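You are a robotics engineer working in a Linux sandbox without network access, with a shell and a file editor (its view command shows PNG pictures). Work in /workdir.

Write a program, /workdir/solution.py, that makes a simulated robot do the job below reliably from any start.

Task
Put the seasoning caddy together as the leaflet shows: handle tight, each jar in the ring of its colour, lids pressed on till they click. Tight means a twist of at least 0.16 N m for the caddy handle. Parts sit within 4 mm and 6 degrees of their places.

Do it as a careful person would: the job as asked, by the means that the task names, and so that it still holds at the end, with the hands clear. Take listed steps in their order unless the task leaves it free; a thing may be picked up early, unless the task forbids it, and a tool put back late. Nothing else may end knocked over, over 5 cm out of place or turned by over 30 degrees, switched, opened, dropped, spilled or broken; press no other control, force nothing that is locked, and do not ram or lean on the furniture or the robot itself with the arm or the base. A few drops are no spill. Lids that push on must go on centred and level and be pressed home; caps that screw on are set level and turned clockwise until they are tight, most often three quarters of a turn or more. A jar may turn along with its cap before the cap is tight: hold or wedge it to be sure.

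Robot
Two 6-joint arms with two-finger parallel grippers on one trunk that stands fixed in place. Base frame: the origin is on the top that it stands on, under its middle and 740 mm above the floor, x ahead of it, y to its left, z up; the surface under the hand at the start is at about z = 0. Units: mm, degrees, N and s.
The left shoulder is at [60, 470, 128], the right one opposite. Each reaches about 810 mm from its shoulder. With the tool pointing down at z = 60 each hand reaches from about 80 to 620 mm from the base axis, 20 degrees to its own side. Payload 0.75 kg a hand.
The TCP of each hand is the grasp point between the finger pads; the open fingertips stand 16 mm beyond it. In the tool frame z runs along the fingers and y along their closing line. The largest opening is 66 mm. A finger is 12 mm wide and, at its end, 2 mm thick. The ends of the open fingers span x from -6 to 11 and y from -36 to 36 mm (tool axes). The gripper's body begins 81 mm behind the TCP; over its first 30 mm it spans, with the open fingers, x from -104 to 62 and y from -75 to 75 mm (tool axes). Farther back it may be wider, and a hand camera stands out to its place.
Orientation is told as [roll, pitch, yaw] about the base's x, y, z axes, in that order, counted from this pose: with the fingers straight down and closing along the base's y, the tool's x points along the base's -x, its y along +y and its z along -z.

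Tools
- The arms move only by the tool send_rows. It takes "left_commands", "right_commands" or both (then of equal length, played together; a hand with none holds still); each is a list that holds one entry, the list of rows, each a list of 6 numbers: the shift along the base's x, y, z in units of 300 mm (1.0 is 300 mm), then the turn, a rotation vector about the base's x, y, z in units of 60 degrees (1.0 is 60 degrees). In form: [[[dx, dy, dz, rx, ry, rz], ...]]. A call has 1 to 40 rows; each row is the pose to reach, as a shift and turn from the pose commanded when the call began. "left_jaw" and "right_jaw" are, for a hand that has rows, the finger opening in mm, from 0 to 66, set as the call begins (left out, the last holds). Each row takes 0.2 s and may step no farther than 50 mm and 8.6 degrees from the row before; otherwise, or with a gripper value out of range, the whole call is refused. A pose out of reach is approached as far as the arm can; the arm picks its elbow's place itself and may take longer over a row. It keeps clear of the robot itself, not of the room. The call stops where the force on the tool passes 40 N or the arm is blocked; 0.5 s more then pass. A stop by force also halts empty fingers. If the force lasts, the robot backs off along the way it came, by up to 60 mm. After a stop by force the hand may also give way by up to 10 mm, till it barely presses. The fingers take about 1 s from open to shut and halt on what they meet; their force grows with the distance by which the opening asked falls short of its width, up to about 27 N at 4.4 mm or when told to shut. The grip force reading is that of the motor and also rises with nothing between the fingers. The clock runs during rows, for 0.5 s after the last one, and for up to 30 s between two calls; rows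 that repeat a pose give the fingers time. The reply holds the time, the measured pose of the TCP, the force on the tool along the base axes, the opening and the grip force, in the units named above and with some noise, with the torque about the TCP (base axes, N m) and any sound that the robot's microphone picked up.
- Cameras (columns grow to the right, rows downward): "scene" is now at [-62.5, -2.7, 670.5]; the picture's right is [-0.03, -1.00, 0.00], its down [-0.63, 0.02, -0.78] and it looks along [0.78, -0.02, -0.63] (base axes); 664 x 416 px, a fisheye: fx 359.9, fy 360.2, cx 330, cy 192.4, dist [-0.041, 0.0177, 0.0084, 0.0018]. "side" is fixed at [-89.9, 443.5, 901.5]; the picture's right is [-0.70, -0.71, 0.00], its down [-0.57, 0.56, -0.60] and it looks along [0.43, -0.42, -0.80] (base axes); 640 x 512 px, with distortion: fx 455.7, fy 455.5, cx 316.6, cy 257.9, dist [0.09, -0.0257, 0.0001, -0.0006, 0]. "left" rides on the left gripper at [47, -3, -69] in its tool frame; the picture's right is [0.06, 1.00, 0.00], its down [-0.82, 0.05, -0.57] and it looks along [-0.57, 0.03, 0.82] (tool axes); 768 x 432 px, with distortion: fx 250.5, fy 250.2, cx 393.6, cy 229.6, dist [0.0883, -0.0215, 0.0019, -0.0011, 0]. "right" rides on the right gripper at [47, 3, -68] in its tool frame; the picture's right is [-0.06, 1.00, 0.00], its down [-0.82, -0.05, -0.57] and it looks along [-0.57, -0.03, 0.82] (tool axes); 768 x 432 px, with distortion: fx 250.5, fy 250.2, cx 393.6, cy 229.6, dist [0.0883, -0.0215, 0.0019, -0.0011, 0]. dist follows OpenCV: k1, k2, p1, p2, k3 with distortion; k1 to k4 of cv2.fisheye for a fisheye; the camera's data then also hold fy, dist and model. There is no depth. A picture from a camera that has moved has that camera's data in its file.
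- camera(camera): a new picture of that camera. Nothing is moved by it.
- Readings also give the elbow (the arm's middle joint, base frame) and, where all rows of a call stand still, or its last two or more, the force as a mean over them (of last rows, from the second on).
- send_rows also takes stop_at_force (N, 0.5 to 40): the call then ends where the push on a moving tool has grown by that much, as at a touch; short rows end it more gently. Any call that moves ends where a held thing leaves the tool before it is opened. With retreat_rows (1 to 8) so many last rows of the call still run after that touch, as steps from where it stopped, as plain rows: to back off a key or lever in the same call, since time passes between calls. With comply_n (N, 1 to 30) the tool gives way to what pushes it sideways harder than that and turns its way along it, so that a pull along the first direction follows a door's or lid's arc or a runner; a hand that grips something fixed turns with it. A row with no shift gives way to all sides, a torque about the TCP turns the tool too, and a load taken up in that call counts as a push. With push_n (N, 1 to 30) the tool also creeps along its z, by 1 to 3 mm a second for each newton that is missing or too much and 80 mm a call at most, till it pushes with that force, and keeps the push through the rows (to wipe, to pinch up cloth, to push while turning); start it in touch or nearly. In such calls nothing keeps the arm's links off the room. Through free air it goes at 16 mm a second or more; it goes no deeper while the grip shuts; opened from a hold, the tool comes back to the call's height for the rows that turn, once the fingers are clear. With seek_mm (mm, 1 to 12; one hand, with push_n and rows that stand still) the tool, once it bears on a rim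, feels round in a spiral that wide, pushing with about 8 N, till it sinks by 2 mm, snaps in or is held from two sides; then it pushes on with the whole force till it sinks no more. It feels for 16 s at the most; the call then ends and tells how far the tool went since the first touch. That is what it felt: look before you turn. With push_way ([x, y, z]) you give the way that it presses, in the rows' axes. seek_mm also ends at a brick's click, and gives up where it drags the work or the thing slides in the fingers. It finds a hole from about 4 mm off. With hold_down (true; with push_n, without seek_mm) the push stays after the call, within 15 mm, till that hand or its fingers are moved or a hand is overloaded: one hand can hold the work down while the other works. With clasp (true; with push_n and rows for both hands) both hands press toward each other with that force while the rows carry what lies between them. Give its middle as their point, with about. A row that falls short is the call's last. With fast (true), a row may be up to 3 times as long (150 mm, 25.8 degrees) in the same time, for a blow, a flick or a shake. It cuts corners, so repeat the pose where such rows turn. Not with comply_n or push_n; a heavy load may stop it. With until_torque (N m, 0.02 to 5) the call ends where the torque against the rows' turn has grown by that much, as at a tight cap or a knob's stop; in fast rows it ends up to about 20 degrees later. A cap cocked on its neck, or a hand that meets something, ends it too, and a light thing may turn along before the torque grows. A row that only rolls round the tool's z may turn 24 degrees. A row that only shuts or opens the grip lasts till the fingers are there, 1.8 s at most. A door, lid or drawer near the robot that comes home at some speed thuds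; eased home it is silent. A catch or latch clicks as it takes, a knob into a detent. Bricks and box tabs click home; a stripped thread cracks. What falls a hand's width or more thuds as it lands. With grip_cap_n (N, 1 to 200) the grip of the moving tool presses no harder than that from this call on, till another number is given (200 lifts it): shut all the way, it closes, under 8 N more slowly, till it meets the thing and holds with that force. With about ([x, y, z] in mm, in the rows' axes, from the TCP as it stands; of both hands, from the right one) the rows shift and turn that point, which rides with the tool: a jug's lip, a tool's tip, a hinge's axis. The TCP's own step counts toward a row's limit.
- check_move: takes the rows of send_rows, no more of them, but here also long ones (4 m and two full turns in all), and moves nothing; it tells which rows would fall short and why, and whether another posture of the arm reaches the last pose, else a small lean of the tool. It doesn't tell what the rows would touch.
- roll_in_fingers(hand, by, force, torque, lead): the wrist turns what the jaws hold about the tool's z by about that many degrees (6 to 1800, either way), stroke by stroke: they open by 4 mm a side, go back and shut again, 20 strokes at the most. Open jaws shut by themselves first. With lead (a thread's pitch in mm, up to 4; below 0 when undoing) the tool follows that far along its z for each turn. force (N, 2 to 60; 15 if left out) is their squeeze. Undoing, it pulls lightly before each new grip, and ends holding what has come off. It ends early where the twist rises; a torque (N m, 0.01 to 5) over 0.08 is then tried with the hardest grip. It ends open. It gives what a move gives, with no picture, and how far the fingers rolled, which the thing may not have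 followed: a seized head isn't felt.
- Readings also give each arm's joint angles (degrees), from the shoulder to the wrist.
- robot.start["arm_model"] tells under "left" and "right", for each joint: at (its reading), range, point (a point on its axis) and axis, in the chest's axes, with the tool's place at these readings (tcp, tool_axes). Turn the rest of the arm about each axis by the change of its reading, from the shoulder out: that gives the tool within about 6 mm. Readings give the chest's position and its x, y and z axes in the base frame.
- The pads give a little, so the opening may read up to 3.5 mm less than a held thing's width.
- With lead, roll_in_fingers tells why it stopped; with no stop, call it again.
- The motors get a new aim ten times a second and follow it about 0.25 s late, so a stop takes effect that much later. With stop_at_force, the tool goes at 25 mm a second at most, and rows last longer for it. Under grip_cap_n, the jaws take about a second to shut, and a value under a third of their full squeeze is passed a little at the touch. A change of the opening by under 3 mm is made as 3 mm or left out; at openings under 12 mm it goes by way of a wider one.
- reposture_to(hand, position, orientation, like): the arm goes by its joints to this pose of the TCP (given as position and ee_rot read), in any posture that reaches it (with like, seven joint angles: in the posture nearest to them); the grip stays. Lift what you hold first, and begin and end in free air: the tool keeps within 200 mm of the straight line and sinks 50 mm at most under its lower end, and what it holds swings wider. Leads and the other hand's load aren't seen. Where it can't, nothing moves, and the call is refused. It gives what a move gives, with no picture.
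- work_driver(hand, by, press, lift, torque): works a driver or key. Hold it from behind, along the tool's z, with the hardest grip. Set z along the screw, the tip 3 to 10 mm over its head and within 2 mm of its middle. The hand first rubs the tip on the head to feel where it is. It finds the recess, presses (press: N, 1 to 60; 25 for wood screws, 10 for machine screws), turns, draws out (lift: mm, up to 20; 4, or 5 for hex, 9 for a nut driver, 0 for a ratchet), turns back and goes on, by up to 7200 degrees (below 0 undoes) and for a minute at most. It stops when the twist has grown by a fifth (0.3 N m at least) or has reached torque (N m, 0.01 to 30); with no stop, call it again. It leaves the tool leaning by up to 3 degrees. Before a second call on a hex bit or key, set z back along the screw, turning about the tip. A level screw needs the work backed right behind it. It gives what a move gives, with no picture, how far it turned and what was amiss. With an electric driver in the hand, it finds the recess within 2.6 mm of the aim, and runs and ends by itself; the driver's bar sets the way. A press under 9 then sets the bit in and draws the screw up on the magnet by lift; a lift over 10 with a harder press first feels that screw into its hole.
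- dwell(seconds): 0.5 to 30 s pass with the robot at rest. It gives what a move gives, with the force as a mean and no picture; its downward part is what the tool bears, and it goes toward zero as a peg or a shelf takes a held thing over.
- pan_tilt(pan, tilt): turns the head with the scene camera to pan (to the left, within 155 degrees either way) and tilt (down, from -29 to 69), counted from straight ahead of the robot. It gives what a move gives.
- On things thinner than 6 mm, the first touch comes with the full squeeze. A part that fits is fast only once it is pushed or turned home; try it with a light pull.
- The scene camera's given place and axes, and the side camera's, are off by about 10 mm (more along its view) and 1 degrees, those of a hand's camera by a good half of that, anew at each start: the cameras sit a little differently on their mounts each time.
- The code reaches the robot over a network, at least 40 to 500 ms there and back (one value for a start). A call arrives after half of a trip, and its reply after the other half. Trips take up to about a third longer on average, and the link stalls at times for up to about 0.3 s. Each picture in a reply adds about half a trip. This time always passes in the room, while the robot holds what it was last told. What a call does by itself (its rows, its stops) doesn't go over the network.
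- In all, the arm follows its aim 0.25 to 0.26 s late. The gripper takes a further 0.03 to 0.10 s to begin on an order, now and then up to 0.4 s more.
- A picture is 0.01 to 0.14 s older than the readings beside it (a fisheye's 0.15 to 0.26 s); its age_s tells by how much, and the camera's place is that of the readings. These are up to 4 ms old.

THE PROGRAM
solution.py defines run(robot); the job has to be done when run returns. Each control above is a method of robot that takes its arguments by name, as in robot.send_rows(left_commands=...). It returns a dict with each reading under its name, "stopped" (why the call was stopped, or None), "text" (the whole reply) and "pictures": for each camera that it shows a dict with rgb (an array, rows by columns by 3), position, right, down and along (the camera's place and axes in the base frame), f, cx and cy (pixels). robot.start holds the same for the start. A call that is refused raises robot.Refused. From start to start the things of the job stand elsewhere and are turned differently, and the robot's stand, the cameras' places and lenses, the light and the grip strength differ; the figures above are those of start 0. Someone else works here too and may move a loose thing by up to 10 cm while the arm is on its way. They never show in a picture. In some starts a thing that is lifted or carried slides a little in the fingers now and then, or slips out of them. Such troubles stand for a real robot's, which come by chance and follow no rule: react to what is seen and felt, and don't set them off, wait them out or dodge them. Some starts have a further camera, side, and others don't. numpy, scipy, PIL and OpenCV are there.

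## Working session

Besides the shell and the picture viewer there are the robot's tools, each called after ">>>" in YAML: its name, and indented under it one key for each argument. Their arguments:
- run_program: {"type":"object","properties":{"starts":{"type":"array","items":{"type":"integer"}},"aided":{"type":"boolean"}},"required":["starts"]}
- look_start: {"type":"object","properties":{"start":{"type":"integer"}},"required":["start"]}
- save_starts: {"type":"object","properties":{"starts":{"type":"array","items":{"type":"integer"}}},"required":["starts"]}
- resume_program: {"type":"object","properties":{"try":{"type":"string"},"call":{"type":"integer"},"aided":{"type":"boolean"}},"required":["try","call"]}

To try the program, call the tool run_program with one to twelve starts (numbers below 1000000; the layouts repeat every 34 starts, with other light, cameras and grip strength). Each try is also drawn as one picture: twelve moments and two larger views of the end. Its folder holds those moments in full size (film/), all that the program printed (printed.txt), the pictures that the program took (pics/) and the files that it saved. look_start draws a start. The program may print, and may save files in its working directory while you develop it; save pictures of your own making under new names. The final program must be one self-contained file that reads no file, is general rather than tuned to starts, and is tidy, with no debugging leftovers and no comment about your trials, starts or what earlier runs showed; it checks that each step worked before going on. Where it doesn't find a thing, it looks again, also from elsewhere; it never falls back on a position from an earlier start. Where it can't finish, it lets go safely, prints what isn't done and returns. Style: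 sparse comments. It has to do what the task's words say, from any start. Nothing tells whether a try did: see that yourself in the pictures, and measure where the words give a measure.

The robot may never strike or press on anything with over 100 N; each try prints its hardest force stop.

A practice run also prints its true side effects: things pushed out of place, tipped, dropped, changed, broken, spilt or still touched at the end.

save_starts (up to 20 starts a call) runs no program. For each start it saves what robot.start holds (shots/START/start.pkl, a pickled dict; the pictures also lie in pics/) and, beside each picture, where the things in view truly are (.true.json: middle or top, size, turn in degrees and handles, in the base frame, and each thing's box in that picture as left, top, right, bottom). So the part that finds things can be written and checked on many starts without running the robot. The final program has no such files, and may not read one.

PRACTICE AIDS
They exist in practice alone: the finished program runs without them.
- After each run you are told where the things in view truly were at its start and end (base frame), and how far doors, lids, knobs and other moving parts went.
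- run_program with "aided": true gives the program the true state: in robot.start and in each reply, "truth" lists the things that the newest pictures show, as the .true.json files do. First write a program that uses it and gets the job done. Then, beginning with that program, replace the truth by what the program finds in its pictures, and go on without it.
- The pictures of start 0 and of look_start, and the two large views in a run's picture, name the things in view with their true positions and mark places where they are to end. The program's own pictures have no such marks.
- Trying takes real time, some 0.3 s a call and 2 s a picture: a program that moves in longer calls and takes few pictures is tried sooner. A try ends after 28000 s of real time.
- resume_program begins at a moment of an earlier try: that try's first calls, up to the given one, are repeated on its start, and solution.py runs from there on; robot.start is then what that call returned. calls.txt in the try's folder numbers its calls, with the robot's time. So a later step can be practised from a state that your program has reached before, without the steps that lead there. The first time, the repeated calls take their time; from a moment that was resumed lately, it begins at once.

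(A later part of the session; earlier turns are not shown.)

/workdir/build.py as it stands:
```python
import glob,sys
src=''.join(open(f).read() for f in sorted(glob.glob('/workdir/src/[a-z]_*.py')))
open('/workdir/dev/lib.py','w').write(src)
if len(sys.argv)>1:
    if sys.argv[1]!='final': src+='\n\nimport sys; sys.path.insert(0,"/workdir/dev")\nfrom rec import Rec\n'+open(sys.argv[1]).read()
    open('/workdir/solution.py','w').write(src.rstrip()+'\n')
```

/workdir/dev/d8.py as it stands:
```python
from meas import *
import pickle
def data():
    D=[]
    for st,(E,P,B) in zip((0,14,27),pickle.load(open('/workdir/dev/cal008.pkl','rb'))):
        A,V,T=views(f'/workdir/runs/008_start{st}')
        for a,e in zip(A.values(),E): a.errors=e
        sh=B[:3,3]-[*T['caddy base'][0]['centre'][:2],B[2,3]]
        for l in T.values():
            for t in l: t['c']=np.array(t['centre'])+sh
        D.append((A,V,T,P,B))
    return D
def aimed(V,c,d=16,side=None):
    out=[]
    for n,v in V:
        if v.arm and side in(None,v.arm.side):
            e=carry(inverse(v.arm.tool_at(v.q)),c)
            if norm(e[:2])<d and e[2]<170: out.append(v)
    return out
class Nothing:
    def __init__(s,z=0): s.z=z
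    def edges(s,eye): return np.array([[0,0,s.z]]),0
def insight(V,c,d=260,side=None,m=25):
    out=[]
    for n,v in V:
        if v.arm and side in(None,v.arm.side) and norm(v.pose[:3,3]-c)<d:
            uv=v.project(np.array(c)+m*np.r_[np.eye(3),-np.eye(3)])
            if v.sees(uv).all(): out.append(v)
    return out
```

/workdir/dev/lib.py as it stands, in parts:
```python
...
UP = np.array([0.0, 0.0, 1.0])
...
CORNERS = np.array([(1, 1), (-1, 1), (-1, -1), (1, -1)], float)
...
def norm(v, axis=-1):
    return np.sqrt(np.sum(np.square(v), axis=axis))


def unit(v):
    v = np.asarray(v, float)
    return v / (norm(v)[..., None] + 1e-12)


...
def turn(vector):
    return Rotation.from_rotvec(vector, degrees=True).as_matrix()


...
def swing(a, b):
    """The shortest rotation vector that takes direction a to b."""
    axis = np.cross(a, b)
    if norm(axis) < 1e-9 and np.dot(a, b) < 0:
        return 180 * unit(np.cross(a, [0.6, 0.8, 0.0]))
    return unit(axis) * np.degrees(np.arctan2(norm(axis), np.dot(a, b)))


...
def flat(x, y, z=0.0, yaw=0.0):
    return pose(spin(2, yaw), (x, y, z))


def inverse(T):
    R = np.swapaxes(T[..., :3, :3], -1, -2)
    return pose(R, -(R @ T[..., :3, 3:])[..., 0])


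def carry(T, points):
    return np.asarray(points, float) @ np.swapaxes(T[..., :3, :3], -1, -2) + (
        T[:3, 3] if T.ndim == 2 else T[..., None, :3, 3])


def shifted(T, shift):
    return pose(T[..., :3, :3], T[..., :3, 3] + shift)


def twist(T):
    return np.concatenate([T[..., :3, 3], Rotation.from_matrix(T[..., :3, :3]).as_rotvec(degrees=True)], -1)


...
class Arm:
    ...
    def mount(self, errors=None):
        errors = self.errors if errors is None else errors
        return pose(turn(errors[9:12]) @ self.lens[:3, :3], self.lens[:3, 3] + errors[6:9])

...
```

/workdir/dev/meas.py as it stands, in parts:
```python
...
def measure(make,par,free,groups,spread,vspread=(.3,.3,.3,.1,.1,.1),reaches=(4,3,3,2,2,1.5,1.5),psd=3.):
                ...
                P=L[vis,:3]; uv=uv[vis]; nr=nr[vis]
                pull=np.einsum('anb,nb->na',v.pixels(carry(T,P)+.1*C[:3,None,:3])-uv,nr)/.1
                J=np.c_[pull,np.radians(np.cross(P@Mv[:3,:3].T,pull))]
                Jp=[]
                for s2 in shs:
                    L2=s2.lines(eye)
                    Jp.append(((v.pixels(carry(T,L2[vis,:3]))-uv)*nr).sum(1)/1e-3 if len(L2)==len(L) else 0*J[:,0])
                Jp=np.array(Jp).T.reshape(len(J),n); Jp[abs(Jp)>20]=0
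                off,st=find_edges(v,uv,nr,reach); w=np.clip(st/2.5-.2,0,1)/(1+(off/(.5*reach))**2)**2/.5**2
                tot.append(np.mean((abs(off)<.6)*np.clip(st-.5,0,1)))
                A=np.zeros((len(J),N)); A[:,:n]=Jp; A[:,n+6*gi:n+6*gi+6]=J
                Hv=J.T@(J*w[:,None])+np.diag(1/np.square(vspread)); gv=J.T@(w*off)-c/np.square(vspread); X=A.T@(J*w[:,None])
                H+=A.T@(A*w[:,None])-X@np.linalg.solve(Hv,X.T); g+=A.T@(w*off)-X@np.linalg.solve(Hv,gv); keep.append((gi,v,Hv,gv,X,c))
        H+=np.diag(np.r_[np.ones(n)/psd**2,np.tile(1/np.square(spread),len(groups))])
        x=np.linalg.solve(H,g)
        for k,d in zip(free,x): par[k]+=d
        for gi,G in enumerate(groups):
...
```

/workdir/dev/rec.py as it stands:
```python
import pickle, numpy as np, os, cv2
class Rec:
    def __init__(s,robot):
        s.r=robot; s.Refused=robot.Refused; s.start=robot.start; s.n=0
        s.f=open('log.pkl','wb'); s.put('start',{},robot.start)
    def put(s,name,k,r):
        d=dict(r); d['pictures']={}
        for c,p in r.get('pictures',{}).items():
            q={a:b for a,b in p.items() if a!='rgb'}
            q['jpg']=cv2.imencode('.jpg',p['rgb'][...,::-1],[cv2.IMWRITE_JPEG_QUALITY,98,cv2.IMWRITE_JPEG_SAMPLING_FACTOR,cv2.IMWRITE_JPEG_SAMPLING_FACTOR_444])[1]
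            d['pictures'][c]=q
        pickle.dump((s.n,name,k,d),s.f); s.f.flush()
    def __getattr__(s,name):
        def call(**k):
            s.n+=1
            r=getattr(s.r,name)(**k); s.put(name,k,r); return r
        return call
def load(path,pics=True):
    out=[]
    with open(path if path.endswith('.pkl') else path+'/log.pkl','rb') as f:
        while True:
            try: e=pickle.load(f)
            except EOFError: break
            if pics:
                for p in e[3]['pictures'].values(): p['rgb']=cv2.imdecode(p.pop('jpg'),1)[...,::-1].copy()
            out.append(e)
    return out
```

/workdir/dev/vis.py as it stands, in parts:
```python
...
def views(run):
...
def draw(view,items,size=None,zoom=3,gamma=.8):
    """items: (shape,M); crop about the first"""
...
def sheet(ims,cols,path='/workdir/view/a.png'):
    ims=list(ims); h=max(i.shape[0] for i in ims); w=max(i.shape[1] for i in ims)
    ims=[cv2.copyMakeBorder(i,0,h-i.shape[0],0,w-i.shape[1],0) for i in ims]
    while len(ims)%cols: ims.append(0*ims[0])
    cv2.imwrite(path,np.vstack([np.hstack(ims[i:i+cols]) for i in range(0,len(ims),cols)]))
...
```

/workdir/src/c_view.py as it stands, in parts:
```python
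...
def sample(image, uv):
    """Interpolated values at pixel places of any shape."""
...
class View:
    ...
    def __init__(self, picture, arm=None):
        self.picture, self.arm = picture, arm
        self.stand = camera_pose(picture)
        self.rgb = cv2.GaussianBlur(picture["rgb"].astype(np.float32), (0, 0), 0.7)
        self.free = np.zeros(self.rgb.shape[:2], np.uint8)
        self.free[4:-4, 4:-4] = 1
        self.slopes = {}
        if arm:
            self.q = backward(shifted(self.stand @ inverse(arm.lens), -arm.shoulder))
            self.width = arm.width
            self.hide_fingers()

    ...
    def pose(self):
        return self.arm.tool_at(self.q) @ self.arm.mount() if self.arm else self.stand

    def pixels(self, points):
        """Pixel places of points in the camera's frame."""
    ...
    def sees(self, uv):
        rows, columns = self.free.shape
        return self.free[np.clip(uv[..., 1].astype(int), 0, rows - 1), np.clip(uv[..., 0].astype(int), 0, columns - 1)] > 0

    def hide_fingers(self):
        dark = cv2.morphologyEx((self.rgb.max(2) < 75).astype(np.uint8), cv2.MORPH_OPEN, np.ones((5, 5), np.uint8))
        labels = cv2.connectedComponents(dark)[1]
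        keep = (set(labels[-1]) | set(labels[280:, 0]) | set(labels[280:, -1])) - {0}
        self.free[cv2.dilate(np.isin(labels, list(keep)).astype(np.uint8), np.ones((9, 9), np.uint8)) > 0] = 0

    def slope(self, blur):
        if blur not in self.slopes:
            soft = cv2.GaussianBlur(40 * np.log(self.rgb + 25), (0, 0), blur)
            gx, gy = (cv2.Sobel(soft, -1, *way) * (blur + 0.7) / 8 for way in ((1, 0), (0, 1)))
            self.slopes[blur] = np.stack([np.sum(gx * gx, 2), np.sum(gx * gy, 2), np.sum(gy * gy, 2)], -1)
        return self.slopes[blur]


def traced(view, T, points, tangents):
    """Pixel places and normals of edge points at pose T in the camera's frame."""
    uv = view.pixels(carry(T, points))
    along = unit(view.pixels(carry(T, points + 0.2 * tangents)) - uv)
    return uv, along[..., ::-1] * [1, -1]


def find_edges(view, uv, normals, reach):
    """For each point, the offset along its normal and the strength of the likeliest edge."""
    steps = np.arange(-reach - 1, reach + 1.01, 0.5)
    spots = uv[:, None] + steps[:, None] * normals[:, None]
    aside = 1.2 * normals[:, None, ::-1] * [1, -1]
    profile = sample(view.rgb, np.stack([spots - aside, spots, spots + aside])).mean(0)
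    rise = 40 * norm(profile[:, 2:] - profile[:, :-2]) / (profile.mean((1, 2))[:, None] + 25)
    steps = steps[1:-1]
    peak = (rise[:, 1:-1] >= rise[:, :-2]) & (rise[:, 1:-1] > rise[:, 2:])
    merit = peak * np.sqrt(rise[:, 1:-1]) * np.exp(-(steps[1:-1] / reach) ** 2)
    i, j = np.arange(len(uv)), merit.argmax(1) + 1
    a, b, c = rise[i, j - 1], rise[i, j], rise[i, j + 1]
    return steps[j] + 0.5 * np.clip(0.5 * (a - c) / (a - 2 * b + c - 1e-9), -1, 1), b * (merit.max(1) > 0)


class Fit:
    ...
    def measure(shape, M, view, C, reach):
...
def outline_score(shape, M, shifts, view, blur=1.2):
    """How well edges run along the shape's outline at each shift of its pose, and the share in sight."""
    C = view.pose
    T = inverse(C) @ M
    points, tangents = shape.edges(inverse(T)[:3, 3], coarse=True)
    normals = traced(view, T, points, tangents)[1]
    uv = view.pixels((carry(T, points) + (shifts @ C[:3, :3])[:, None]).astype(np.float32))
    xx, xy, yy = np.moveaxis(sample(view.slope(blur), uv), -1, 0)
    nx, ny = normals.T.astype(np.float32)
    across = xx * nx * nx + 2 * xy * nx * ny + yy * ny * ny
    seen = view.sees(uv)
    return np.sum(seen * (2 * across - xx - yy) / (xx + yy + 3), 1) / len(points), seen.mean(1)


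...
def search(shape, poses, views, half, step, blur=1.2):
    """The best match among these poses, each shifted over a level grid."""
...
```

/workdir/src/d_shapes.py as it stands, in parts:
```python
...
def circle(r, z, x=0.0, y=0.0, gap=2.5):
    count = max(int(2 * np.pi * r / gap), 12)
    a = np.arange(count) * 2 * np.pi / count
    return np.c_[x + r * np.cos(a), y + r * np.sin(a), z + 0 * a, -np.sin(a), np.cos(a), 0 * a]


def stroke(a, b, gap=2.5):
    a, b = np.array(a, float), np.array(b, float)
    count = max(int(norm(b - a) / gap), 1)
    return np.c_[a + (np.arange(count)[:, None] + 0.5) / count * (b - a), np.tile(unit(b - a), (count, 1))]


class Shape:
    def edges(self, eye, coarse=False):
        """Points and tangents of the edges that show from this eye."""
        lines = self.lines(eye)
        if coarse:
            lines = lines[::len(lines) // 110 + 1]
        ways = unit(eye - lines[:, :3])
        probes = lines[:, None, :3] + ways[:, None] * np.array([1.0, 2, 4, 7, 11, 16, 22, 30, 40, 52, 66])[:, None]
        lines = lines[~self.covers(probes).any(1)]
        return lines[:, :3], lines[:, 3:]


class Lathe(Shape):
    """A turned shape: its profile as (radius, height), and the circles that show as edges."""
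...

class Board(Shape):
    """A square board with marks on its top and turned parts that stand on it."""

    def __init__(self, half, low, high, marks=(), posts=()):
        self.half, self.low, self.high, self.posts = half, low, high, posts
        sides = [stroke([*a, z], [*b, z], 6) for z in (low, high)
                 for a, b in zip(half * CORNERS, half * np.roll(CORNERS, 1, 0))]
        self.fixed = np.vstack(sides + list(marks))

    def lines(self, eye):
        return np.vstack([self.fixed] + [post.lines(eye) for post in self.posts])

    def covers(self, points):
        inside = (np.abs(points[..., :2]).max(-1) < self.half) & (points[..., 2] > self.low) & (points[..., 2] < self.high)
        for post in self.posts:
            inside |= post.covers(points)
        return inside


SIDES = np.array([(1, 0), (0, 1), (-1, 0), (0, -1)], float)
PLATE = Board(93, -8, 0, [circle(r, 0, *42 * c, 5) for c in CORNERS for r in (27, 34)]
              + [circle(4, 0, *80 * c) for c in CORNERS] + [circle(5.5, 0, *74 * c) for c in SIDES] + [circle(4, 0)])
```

View /workdir/view/a.png

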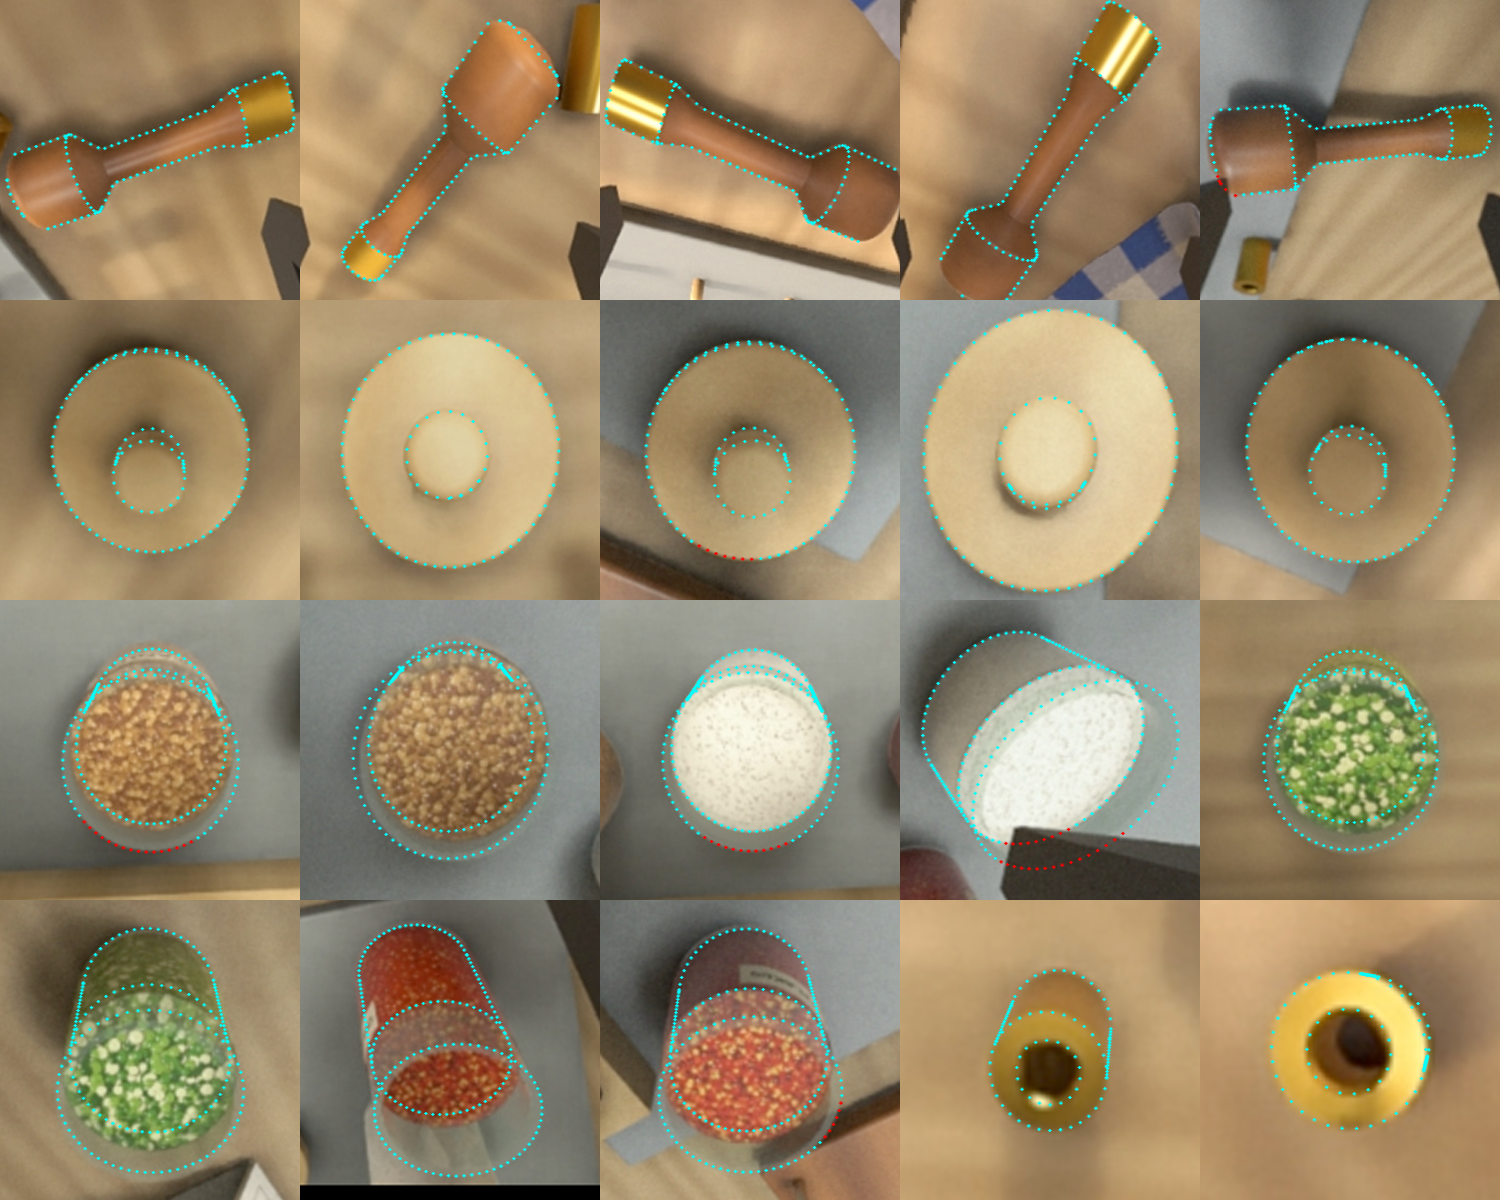

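```bash
cd /workdir && python3 - <<'E'
s=open('src/c_view.py').read()
s=s.replace('''def find_edges(view, uv, normals, reach):''','''def find_edges(image, uv, normals, reach):''')
s=s.replace("sample(view.rgb, np.stack","sample(image, np.stack")
s=s.replace("find_edges(view, uv, normals, reach)","find_edges(view.image(shape.speckled), uv, normals, reach)")
s=s.replace('''    def slope(self, blur):
        if blur not in self.slopes:
            soft = cv2.GaussianBlur(40 * np.log(self.rgb + 25), (0, 0), blur)
            gx, gy = (cv2.Sobel(soft, -1, *way) * (blur + 0.7) / 8 for way in ((1, 0), (0, 1)))
            self.slopes[blur] = np.stack([np.sum(gx * gx, 2), np.sum(gx * gy, 2), np.sum(gy * gy, 2)], -1)
        return self.slopes[blur]
''','''    def image(self, plain=False):
        if plain not in self.made:
            rgb = self.picture["rgb"]
            for _ in range(2 * plain):
                rgb = cv2.medianBlur(rgb, 9 if self.arm else 3)
            self.made[plain] = cv2.GaussianBlur(rgb.astype(np.float32), (0, 0), 0.7)
        return self.made[plain]

    def slope(self, plain, blur):
        if (plain, blur) not in self.made:
            soft = cv2.GaussianBlur(40 * np.log(self.image(plain) + 25), (0, 0), blur)
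            gx, gy = (cv2.Sobel(soft, -1, *way) * (blur + 0.7) / 8 for way in ((1, 0), (0, 1)))
            self.made[plain, blur] = cv2.merge([cv2.transform(g, np.ones((1, 3))) for g in (gx * gx, gx * gy, gy * gy)])
        return self.made[plain, blur]
''')
s=s.replace('''        self.rgb = cv2.GaussianBlur(picture["rgb"].astype(np.float32), (0, 0), 0.7)
        self.free = np.zeros(self.rgb.shape[:2], np.uint8)''','''        self.free = np.zeros(picture["rgb"].shape[:2], np.uint8)''').replace("self.slopes = {}","self.made = {}").replace("self.rgb.max(2)","self.image().max(2)")
s=s.replace("view.slope(blur)","view.slope(shape.speckled, blur)")
open('src/c_view.py','w').write(s)
s=open('src/d_shapes.py').read()
s=s.replace("class Shape:\n","class Shape:\n    speckled = False\n\n")
open('src/d_shapes.py','w').write(s)
E
sed -i 's/find_edges(v,uv/find_edges(v.image(sh.speckled),uv/' dev/meas.py; python3 build.py
cat > dev/t13.py <<'E'
from d8 import *
D=data(); ims=[]
def show(make,par,posed,G,size,n):
    l=[draw(v,[(make(**par),posed(i,v))],size,300/size) for i,(M,vs) in enumerate(G) for v in vs]
    ims.extend(l[::max(1,len(l)//n)][:n])
def mkj(R=26,r=24,z0=3,f=46,H=66):
    s=Lathe([(r,z0),(r,f)],[(r,z0),(r,f),(R,H)]); s.speckled=True; return s
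for name in('peanut jar','sugar jar','green chilli jar','chilli flake jar'):
    G=[]; par=dict(R=26,r=25.5,z0=1,f=50,H=66)
    for A,V,T,P,B in D:
        t=T[name][0]; vs=insight(V,t['c'],240)
        if t['tilt']==0 and vs: G.append([search(mkj(**par),[flat(*t['c'][:2],t['foot_top_z'][0])],vs,8,1.)[1],vs])
    par,posed=measure(mkj,par,list(par),G,[3,3,.01,.01,.01,.01],(1,1,.3,.1,.1,.1),reaches=(4,3,3,2,2,1.5)); show(mkj,par,posed,G,150,2)
    v=G[0][1][0]; r=v.picture['rgb']; v.picture['rgb']=v.image(True).astype(np.uint8); ims.append(draw(v,[(Nothing(40),G[0][0])],150,2)); v.picture['rgb']=r
sheet(ims,6)
E
python3 dev/t13.py
```

```text
R=25.88(0.07) r=25.76(0.06) z0=2.27(0.48) f=49.89(0.36) H=65.55(0.33) share 0.526 11
R=25.70(0.05) r=25.58(0.05) z0=1.57(0.37) f=50.09(0.27) H=66.18(0.25) share 0.585 22
R=25.72(0.17) r=25.40(0.17) z0=1.77(1.34) f=49.93(0.99) H=67.29(0.88) share 0.387 6
R=25.86(3.00) r=25.80(0.03) z0=3.30(0.25) f=49.24(0.18) H=65.72(0.16) share 0.459 17
```

View /workdir/view/a.png

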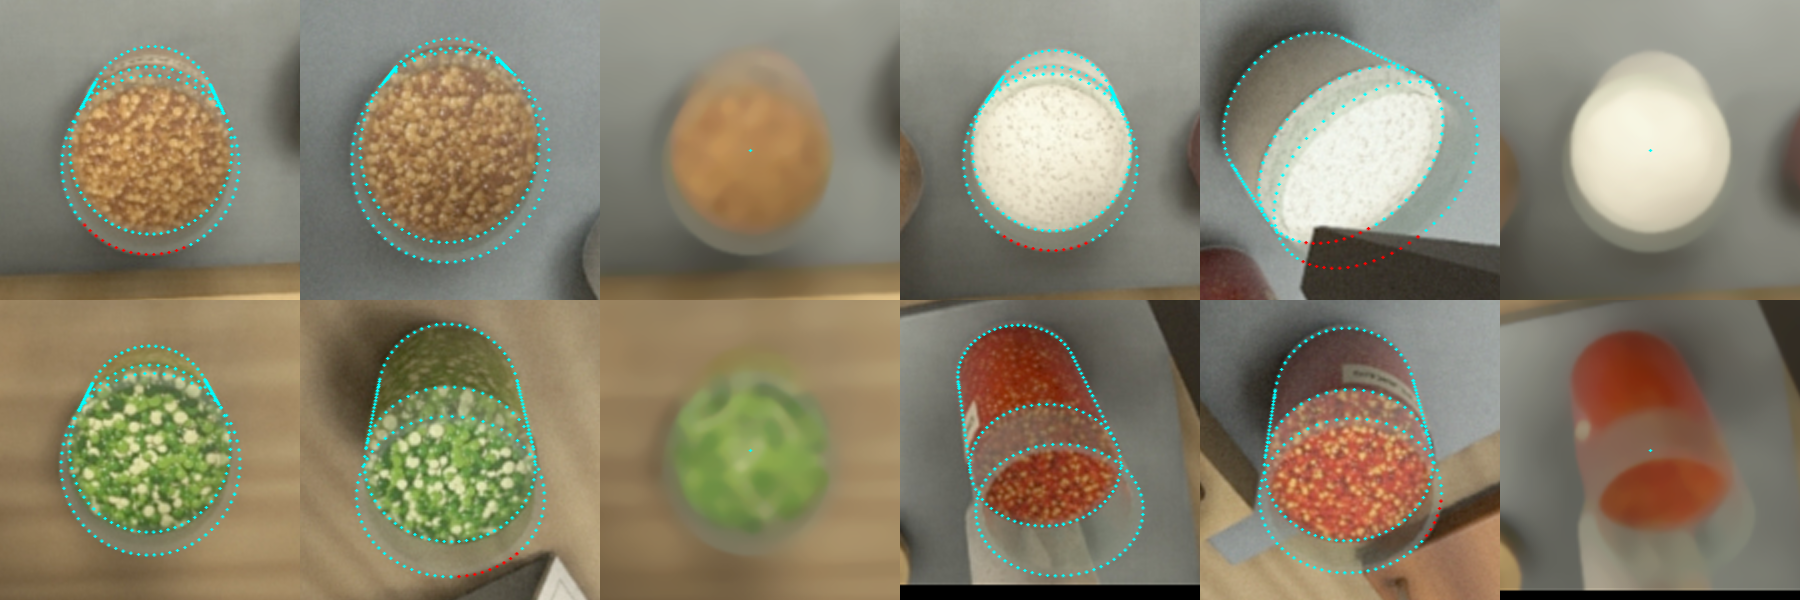

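```bash
cd /workdir && python3 - <<'E'
s=open('src/d_shapes.py').read()
a=s.index('class Board'); b=s.index('SIDES =')
s=s[:a]+'''class Board(Shape):
    """A board with marks on its top and turned parts that stand on it."""

    def __init__(self, half, low, high, marks=(), posts=()):
        self.half, self.low, self.high, self.posts = half * np.ones(2), low, high, posts
        sides = [stroke([*a, z], [*b, z], 6) for z in (low, high)
                 for a, b in zip(self.half * CORNERS, self.half * np.roll(CORNERS, 1, 0))]
        self.fixed = np.vstack(sides + list(marks))

    def lines(self, eye):
        return np.vstack([self.fixed] + [post.lines(eye) for post in self.posts])

    def covers(self, points):
        height = points[..., 2]
        inside = (np.abs(points[..., :2]) < self.half).all(-1) & (height > self.low) & (height < self.high)
        for post in self.posts:
            inside |= post.covers(points)
        return inside


class Spoon(Shape):
    """A stick with half an ellipsoid on top, its hollow toward x. The stick shows from a height on."""

    def __init__(self, shown, r=4.5, top=80, middle=(3, 0, 95), half=(7, 10.5, 15)):
        self.stick = Lathe([(r, shown), (r, top)], [(r, shown)])
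        self.middle, self.half = np.array(middle, float), np.array(half, float)

    def lines(self, eye):
        eye_ = (eye - self.middle) / self.half
        way, far = unit(eye_), norm(eye_)
        ring = circle(1, 0, gap=0.2).reshape(-1, 2, 3)
        limb = np.sqrt(1 - far ** -2) * ring @ turn(swing(UP, way)).T + [way / far, 0 * way]
        bowl = np.concatenate([np.roll(ring, 1, -1), limb[limb[:, 0, 0] < -0.2]]) * self.half
        return np.vstack([self.stick.lines(eye), np.c_[bowl[:, 0] + self.middle, unit(bowl[:, 1])]])

    def covers(self, points):
        inner = (points - self.middle) / self.half
        return self.stick.covers(points) | (norm(inner) < 0.97) & (inner[..., 0] < 0)


'''+s[b:]
open('src/d_shapes.py','w').write(s)
E
python3 build.py
cat > dev/t14.py <<'E'
from d8 import *
D=data(); ims=[]
def show(make,par,posed,G,size,n):
    l=[draw(v,[(make(**par),posed(i,v))],size,300/size) for i,(M,vs) in enumerate(G) for v in vs]
    ims.extend(l[::max(1,len(l)//n)][:n])
def mk(sh=30,r=4.5,top=80,mx=3,mz=95,d=7,a=10.5,b=15): return Spoon(sh,r,top,(mx,0,mz),(d,a,b))
def mkr(L=125,W=15,H=40,p=70,hr=5.5): return Board((W,L),10,H,[circle(hr,H,0,p*k) for k in(-1.5,-.5,.5,1.5)])
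G=[];GR=[]
for A,V,T,P,B in D:
    S=T['seasoning spoon']; print([(t['centre'],t['yaw']) for t in S])
    c=np.mean([t['c'] for t in S],0); ya=S[0]['yaw']+270
    vs=aimed(V,S[1]['c']+[0,0,45],12)
    s,M=search(mkr(),[flat(*c[:2],dz,ya) for dz in (-10,-5,0,5)],vs,8,1.); GR.append([flat(*M[:2,3],0,ya),vs]); print(s,M[:3,3])
    for t in S[1:2]:
        s,M=search(mk(),[flat(*t['c'][:2],10,ya)],vs,6,.7); G.append([M,vs])
par=dict(L=125,W=15,H=40+M[2,3]*0,p=70,hr=5.5); par['H']=40+np.round(search(mkr(),[flat(*c[:2],dz,ya) for dz in range(-12,8,2)],vs,8,1.)[1][2,3])
par,posed=measure(mkr,par,list(par),GR,[3,3,.01,.01,.01,1],(.5,.5,.3,.1,.1,.1),reaches=(8,6,6,4,3,3,2,2,1.5),psd=10); show(mkr,par,posed,GR,450,5)
par=dict(sh=par['H']-10,r=4.5,top=80,mx=3,mz=95,d=7,a=10.5,b=15)
par,posed=measure(mk,par,['r','mx','mz','d','a','b'],G,[3,3,.01,1,1,2],(.4,.4,.3,.1,.1,.1),reaches=(5,4,3,3,2,2,1.5)); show(mk,par,posed,G,130,10)
print([twist(g[0]@flat(0,0,0,180))[3:] for g in G])
sheet(ims,5)
E
python3 dev/t14.py
```

```text
[([420.0, -210.0, 65.0], -90.0), ([420.0, -280.0, 65.0], -90.0), ([420.0, -350.0, 65.0], -90.0), ([420.0, -420.0, 65.0], -90.0)]
0.6307136694673018 [ 417.28 -313.29   -5.  ]
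[([420.0, -210.0, 65.0], -90.0), ([420.0, -280.0, 65.0], -90.0), ([420.0, -350.0, 65.0], -90.0), ([420.0, -420.0, 65.0], -90.0)]
0.6058534697089533 [ 415.4  -315.08   -5.  ]
[([420.0, -210.0, 65.0], -90.0), ([420.0, -280.0, 65.0], -90.0), ([420.0, -350.0, 65.0], -90.0), ([420.0, -420.0, 65.0], -90.0)]
0.6238619614068754 [ 422.5  -315.79   -5.  ]
L=125.00(0.10) W=14.01(0.02) H=37.52(0.11) p=70.06(0.05) hr=5.65(0.02) share 0.853 21
r=4.53(0.01) mx=3.69(0.06) mz=97.07(0.12) d=7.00(0.05) a=10.33(0.03) b=14.22(0.06) share 0.718 21
[array([-0.18, -0.18,  0.72]), array([0.04, 0.18, 0.14]), array([ 0.16, -0.08,  0.21])]
```

View /workdir/view/a.png

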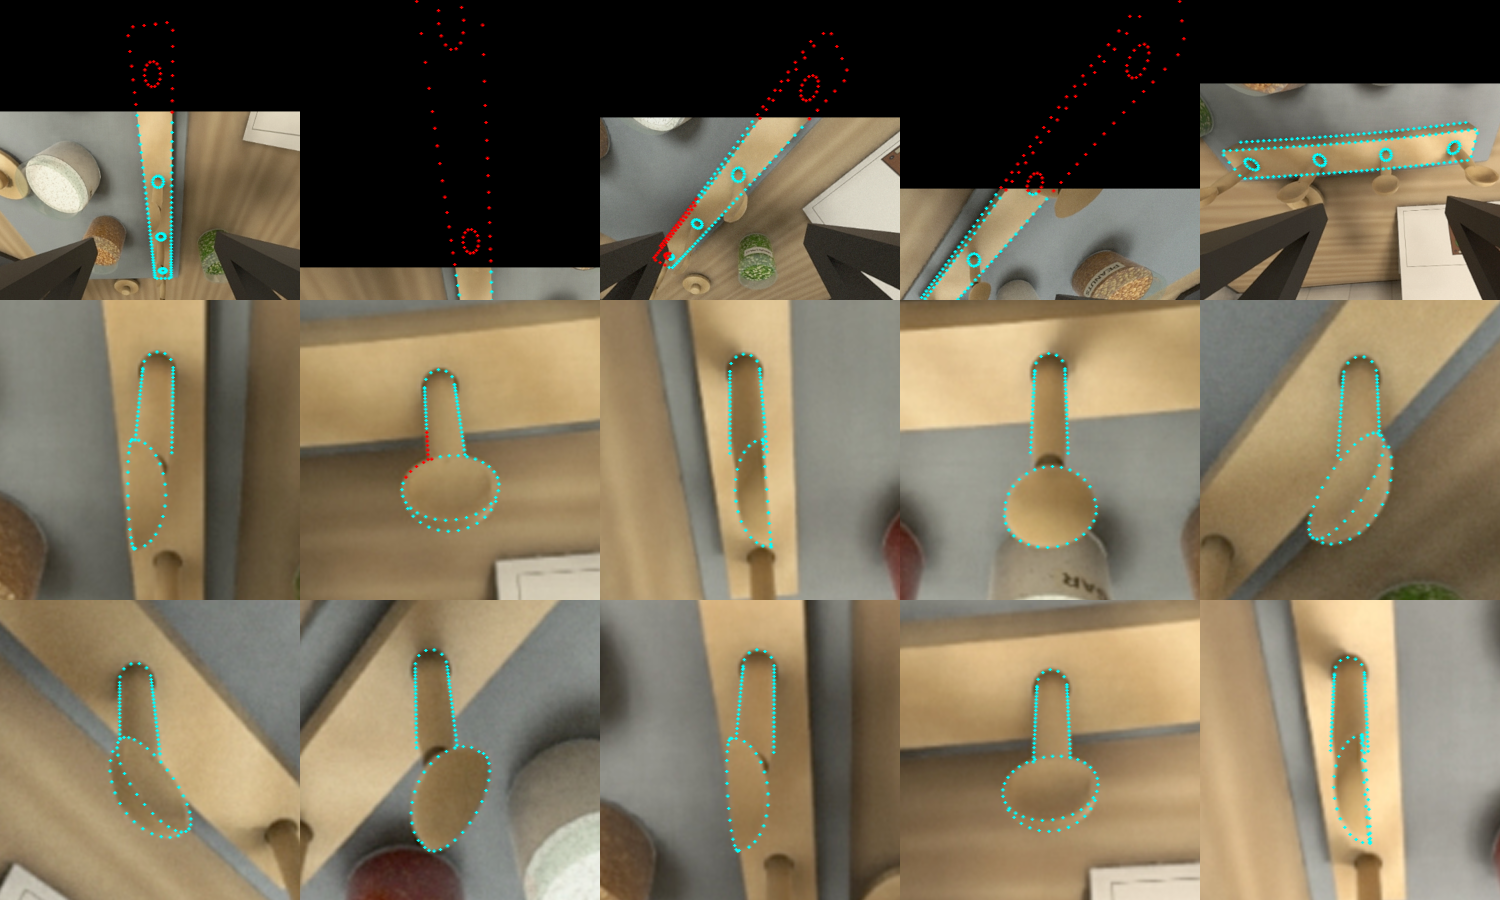

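```bash
cd /workdir && cat > dev/t15.py <<'E'
from d8 import *
from scipy.optimize import least_squares
D=data()
A7,V7,_=views('runs/007_start2')
groups=[]
for A,V,T,P,B in D:
    for h in A: groups.append((A[h].mount(),[v for n,v in V if v.arm is A[h]][1:20:4],np.array([.3,.5,.5,.1,.1,.6])))
for h in A7: groups.append((shifted(A7[h].mount(),[-4,0,6]) if h=='right' else A7[h].mount(),[v for n,v in V7 if v.arm is A7[h]][:6],np.array([9,9,9,1,1,1])))
names='xa xb d ya x1 y1 x3 y3 za'.split(); p0=np.array([8,-3,.5,2.5,20,18,-18,2.5,16.])
def lines(p,w):
    xa,xb,d,ya,x1,y1,x3,y3,za=p; t=np.linspace(.1,1,18)[:,None]; u=np.linspace(.25,.75,5)[:,None]; out=[]
    for a,b,k in (((xa,ya,za),(x1,y1,-20),t),((xa,d,za),(xb,d,za),u),((xb,d,za),(x3,y3,-40),t)):
        a=np.array(a)+[0,w/2,0]; b=np.array(b)+[0,w/2,0]; out.append(np.c_[a+k*(b-a),0*k+unit(b-a)])
    L=np.vstack(out); return np.vstack([L,L*[1,-1,1,1,-1,1]])
def cam(g,c): return pose(turn(c[3:])@g[0][:3,:3],g[0][:3,3]+c[:3])
x=np.r_[p0,np.zeros(6*len(groups))]; n=len(p0)
for reach in (25,20,14,10,6,4,3,2,2):
    obs=[]
    for gi,g in enumerate(groups):
        for v in g[1]:
            L=lines(x[:n],v.width); uv,nr=traced(v,inverse(cam(g,x[n+6*gi:n+6*gi+6])),L[:,:3],L[:,3:])
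            f=np.minimum(v.image().max(2),110)[...,None]*np.ones(3,np.float32)
            off,st=find_edges(f,uv,nr,reach); ok=(st>4)&(uv[:,1]<425)&(uv[:,0]>5)&(uv[:,0]<762)
            if v.width<5: ok[18:41]=ok[59:]=False
            obs.append((gi,v,uv+off[:,None]*nr,nr,ok))
    def res(x,raw=False):
        r=[((v.pixels(carry(inverse(cam(groups[gi],x[n+6*gi:n+6*gi+6])),lines(x[:n],v.width)[:,:3]))-q)*nr).sum(1)[ok]/.5 for gi,v,q,nr,ok in obs]
        if raw: return r
        r=np.concatenate(r); c=max(1,reach/2); r=np.sign(r)*c*np.sqrt(np.log1p((r/c)**2))
        return np.r_[r,x[n:]/np.concatenate([g[2] for g in groups]),(x[:n]-p0)/10]
    x=least_squares(res,x,max_nfev=4).x
print(dict(zip(names,x[:n].round(2).tolist()))); print(x[n:].reshape(-1,6)); print(np.array([np.median(abs(r))*.5 for r in res(x,True)]))
ims=[]
for gi,k in ((0,0),(3,0),(6,2),(7,4)):
    g=groups[gi]; v=g[1][k]; im=(255*(v.picture['rgb'][...,::-1]/255.)**.55).astype(np.uint8)
    for p in v.pixels(carry(inverse(cam(g,x[n+6*gi:n+6*gi+6])),lines(x[:n],v.width)[:,:3])): cv2.circle(im,tuple((p*16).astype(int).tolist()),16,(0,0,255),-1,cv2.LINE_AA,4)
    ims.append(im[130:])
sheet(ims,2)
pickle.dump([cam(g,x[n+6*i:n+6*i+6]) for i,g in enumerate(groups)],open('dev/mounts.pkl','wb'))
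E
python3 dev/t15.py
```

```text
{'xa': 8.66, 'xb': -1.72, 'd': 0.32, 'ya': -0.14, 'x1': 15.63, 'y1': 17.51, 'x3': -21.85, 'y3': 5.91, 'za': 16.58}
[[-0.13 -0.08  0.36 -0.13  0.05  0.46]
 [ 0.25  0.13 -0.28  0.12 -0.03 -0.13]
 [ 0.04 -0.86  0.24 -0.06 -0.12 -0.39]
 [ 0.19 -0.03  0.05  0.21  0.09 -0.11]
 [-0.3  -0.22  0.49 -0.1  -0.02 -0.22]
 [-0.04  0.19 -0.9   0.01  0.03 -0.06]
 [-1.02  0.54  8.23  0.36 -0.35 -0.17]
 [ 2.22 -1.74  2.91  0.1  -0.09  0.28]]
[0.35 0.21 0.17 0.33 0.23 0.31 0.29 0.28 0.28 0.19 0.24 0.17 0.25 0.26 0.31 0.29 0.18 0.44 0.27 0.24 0.32 0.43 0.23 0.21 0.34 0.34 0.29 0.31 0.28 0.21 0.29 0.16 0.24
 0.33 0.23 1.64 0.29 0.2  0.19 0.3  0.5  1.49]
```

View /workdir/view/a.png

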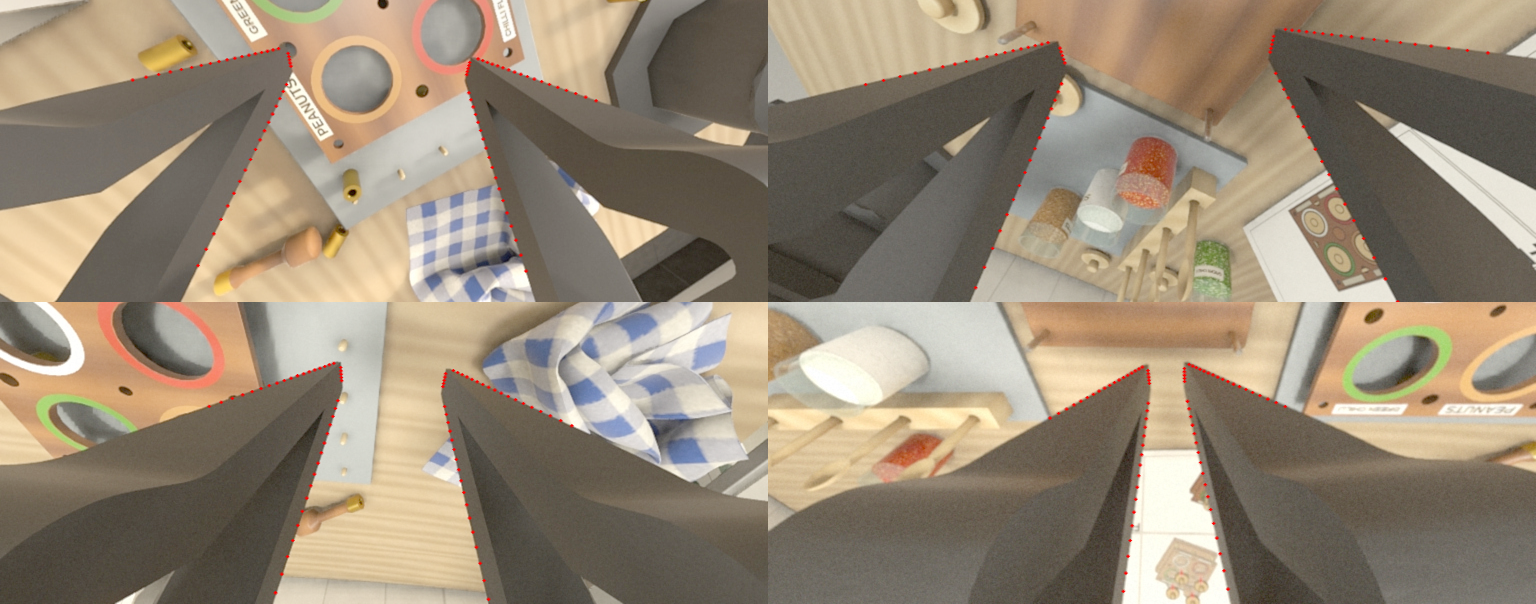

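```bash
cd /workdir
cat > dev/truth.py <<'E'
import json,glob,numpy as np
def truth(s):
    T={}
    for f in sorted(glob.glob(f'/workdir/shots/{s}/pics/*.true.json')):
        for t in json.load(open(f))['things']: T[t['name'],tuple(t['centre'])]=t
    out={}
    for (n,c),t in T.items(): out.setdefault(n,[]).append(t)
    return out
if __name__=='__main__':
  f=lambda t,y=False:'%d,%d'%tuple(t['centre'][:2])+('/%d'%t['yaw'] if y else '')+('t%d'%t['tilt'] if t['tilt'] else '')
  for s in range(34):
    T=truth(s); sp=T.get('seasoning spoon',[])
    print(s,'B',f(T['caddy base'][0],1),'P',f(T['jar holder plate'][0],1),'R',f(max(sp,key=lambda t:t['centre'][1]),1),'H',*[f(t) for t in T.get('caddy handle',[])],'S',*[f(t).replace('t90','L') for t in T['brass spacer']],'J',*[f(t) for n in T if n.endswith(' jar') for t in T[n]],'L',*[f(t) for t in T.get('jar lid',[])])
E
python3 dev/truth.py
```

```text
0 B 329,-18/-103 P 352,246/-93 R 420,-210/-90 H 554,398t85 S 136,352 497,208L 501,424L 450,368 J 340,-192 327,-273 340,-356 504,-393 L 149,-112
1 B 313,-115/-94 P 367,122/14 R 420,-310/-90 H 149,317t85 S 181,233L 449,300 217,38 514,283 J 164,-43 340,-374 340,-456 202,-618 L 315,-294
2 B 259,-134/-92 P 325,110/-90 R 420,-310/-90 H 511,241t85 S 229,233 161,20 212,-22L 159,315 J 500,-430 358,-368 340,-456 264,-633 L 177,-285t5
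3 B 299,25/-85 P 279,268/110 R 420,-160/-90 H 459,322t78 S 230,410 495,301 371,456 508,380 J 297,-131 320,-215 283,-313 373,-324 L 192,-136t27
4 B 293,32/-92 P 317,279/-93 R 423,-152/-82 H 462,491t85 S 175,429L 201,335 310,481L 492,370 J 449,-73t16 360,-220 366,-308 432,-435t19 L 344,-132
5 B 300,-130/-90 P 325,110/-90 R 420,-310/-90 H 492,149t85 S 167,232 440,229 515,274 331,305 J 446,-231t14 288,-382 340,-456 268,-603 L 251,-463
6 B 290,-122/-90 P 325,110/-90 R 420,-310/-90 H 517,316t85 S 171,280 503,193 396,255 400,326 J 281,-277 293,-379 340,-456 171,-580 L 185,-280t18
7 B 301,22/-89 P 325,250/-90 R 433,-170/-90 H 475,119t86 S 153,376 462,205 372,463 175,231L J 241,-249 353,-234 368,-314 518,-295 L 270,-138
8 B 287,76/-94 P 301,320/-94 R 420,-110/-90 H 378,501t78 S 189,428 493,376 463,260 200,529L J 477,-233 340,-174 340,-256 296,-419 L 451,14
9 B 319,-35/-90 P 325,210/-90 R 437,-214/-87 H 118,188t85 S 181,339 505,310 456,416 235,409 J 351,-187 360,-282 365,-364 491,-498t14 L 136,-169
10 B 287,-122/-88 P 298,121/-68 R 410,-307/-89 H 494,16t86 S 185,266 232,330L 499,213 290,286 J 454,-194 331,-372 331,-454 415,-596t14 L 349,-276
11 B 270,-37/-89 P 368,226/172 R 420,-210/-90 H 517,216t85 S 138,354 233,254 213,198 496,375 J 457,-101 340,-274 340,-356 503,-406 L 499,-325
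12 B 298,-43/-89 P 337,202/-89 R 420,-210/-90 H 499,390t85 S 183,380 151,189 499,281 201,186 J 518,-318 340,-274 367,-354 329,-527 L 241,-378
13 B 324,-57/-96 P 299,195/-82 R 420,-260/-90 H 297,399t86 S 164,329 226,376 429,137 447,88L J 141,-186 340,-324 340,-406 489,-387 L 209,-399
14 B 300,-30/-90 P 308,205/-95 R 420,-210/-90 H 332,435t85 S 136,339 478,318 174,440 462,118 J 361,-197 340,-274 292,-358 517,-344 L 246,-170
15 B 293,-81/-92 P 325,160/-90 R 433,-269/-93 H 493,64t86 S 192,283 203,240 248,359 196,349 J 518,-391 366,-325 344,-410 316,-541t24 L 480,-490
16 B 263,-126/-95 P 297,122/-80 R 420,-310/-90 H 533,150t85 S 136,260 340,272 207,334L 481,307 J 445,-234t16 340,-374 340,-456 217,-298 L 512,-441
17 B 293,-140/-90 P 315,114/-89 R 420,-310/-90 H 454,207t94 S 138,242 505,107 399,272 185,321 J 221,-446 340,-374 340,-456 512,-549 L 453,-246t24
18 B 300,-30/-90 P 325,210/-90 R 420,-210/-90 H 219,418t78 S 176,328L 477,362 513,288 296,408 J 363,-173 331,-269 326,-365 207,-511 L 447,-118
19 B 285,-40/-91 P 325,210/-90 R 420,-210/-90 H 348,389t77 S 232,379 512,257 470,226 285,88 J 268,-207 353,-276 340,-356 249,-449 L 145,-134
20 B 287,-27/-85 P 325,210/-90 R 408,-217/-90 H 95,211t85 S 181,311L 478,226 185,119L 498,343 J 459,-215t15 296,-278 329,-363 516,-442 L 211,-234
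21 B 316,-132/-91 P 295,114/-93 R 421,-317/-91 H 267,301t94 S 183,260 161,328 480,297 149,35L J 341,-297 339,-379 291,-456 475,-418 L 222,-525
22 B 300,-80/-90 P 335,147/-87 R 420,-260/-90 H 493,248t86 S 179,257L 269,334 334,355 214,202 J 445,-190t21 340,-324 340,-406 209,-449 L 159,-187
23 B 263,-3/-87 P 322,231/-89 R 415,-209/-92 H 494,379t85 S 225,352 442,136 518,269 135,354 J 327,-528 321,-267 329,-352 503,-418 L 466,41
24 B 254,-116/-88 P 326,141/-94 R 433,-310/-90 H 401,266t86 S 189,262L 148,27 285,267 511,271 J 347,-288 353,-375 354,-457 410,-608 L 325,-548
25 B 278,-22/-89 P 321,203/-89 R 420,-210/-90 H 498,432t85 S 185,325 442,218 247,344 454,331 J 174,-232t13 319,-282 340,-356 390,-499t14 L 262,-174
26 B 286,-126/-89 P 365,99/-93 R 408,-315/-91 H 373,360t86 S 169,250 149,294 503,132 448,305 J 221,-421 327,-378 347,-460 292,-298 L 192,-282
27 B 304,-16/-81 P 300,250/7 R 420,-210/-90 H 454,347t78 S 167,387L 484,167 453,84 436,254 J 340,-192 340,-274 340,-356 371,-470 L 215,-196
28 B 261,14/-91 P 325,260/-90 R 420,-160/-90 H 297,415t86 S 170,383 483,225 472,289 348,463 J 340,-142 340,-224 340,-306 432,-453 L 229,-133
29 B 311,-28/-88 P 325,210/-90 R 420,-210/-90 H 522,374t85 S 177,312L 169,82 472,266L 205,225 J 340,-192 294,-267 340,-356 473,-231t15 L 132,-101
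30 B 285,-18/89 P 333,211/-90 R 411,-222/-90 H 463,258t94 S 180,336 321,421L 198,395 441,421 J 498,-441 331,-286 358,-363 516,-341 L 241,-181
31 B 310,-221/178 P 309,6/-91 R 420,-410/-90 H 447,140t94 S 198,182 183,-157 286,206L 386,223 J 485,-576 340,-474 307,-558 151,-663 L 142,-347
32 B 290,-115/-90 P 284,121/161 R 420,-310/-90 H 301,302t94 S 230,260 136,-16 464,6 474,274L J 235,-272 340,-374 340,-456 280,-540 L 146,-218
33 B 264,-31/-94 P 313,221/-88 R 420,-210/-90 H 478,343t85 S 156,356 211,418L 262,396 487,264 J 231,-444 340,-274 355,-356 262,-215 L 450,-119
```

```bash
cd /workdir && cat >> dev/vis.py <<'E'
def ortho(V,z=0,res=1.5,x=(0,760),y=(-800,760),ticks=True):
    xs=np.arange(x[1],x[0],-res); ys=np.arange(y[1],y[0],-res); X,Y=np.meshgrid(xs,ys,indexing='ij'); P=np.stack([X,Y,0*X+z],-1)
    out=np.zeros(P.shape,np.uint8); best=np.zeros(X.shape)
    for v in V:
        Pc=carry(inverse(v.pose),P); uv=v.pixels(Pc); e=v.pose[:3,3]-P; d=norm(e)
        w=v.sees(uv)*(Pc[...,2]>20)*(e[...,2]/d)**4/d
        im=sample(v.picture['rgb'],uv); m=w>best; out[m]=im[m]; best=np.maximum(best,w)
    out=out[...,::-1].copy()
    if ticks:
        for a in range(0,x[1],100):
            for b in range(-800,y[1],100):
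                c=(int((y[1]-b)/res),int((x[1]-a)/res)); cv2.drawMarker(out,c,(0,255,255),0,5)
                if a==100: cv2.putText(out,str(b),c,0,.35,(0,255,255))
                if b==700: cv2.putText(out,str(a),c,0,.35,(0,255,255))
    return out
E
cat > dev/t16.py <<'E'
from d8 import *
D=data()
sheet([ortho([v for n,v in d[1] if v.arm][:52],10,1.2) for d in D[:2]],1)
E
python3 dev/t16.py
```

```text
(no output)
```

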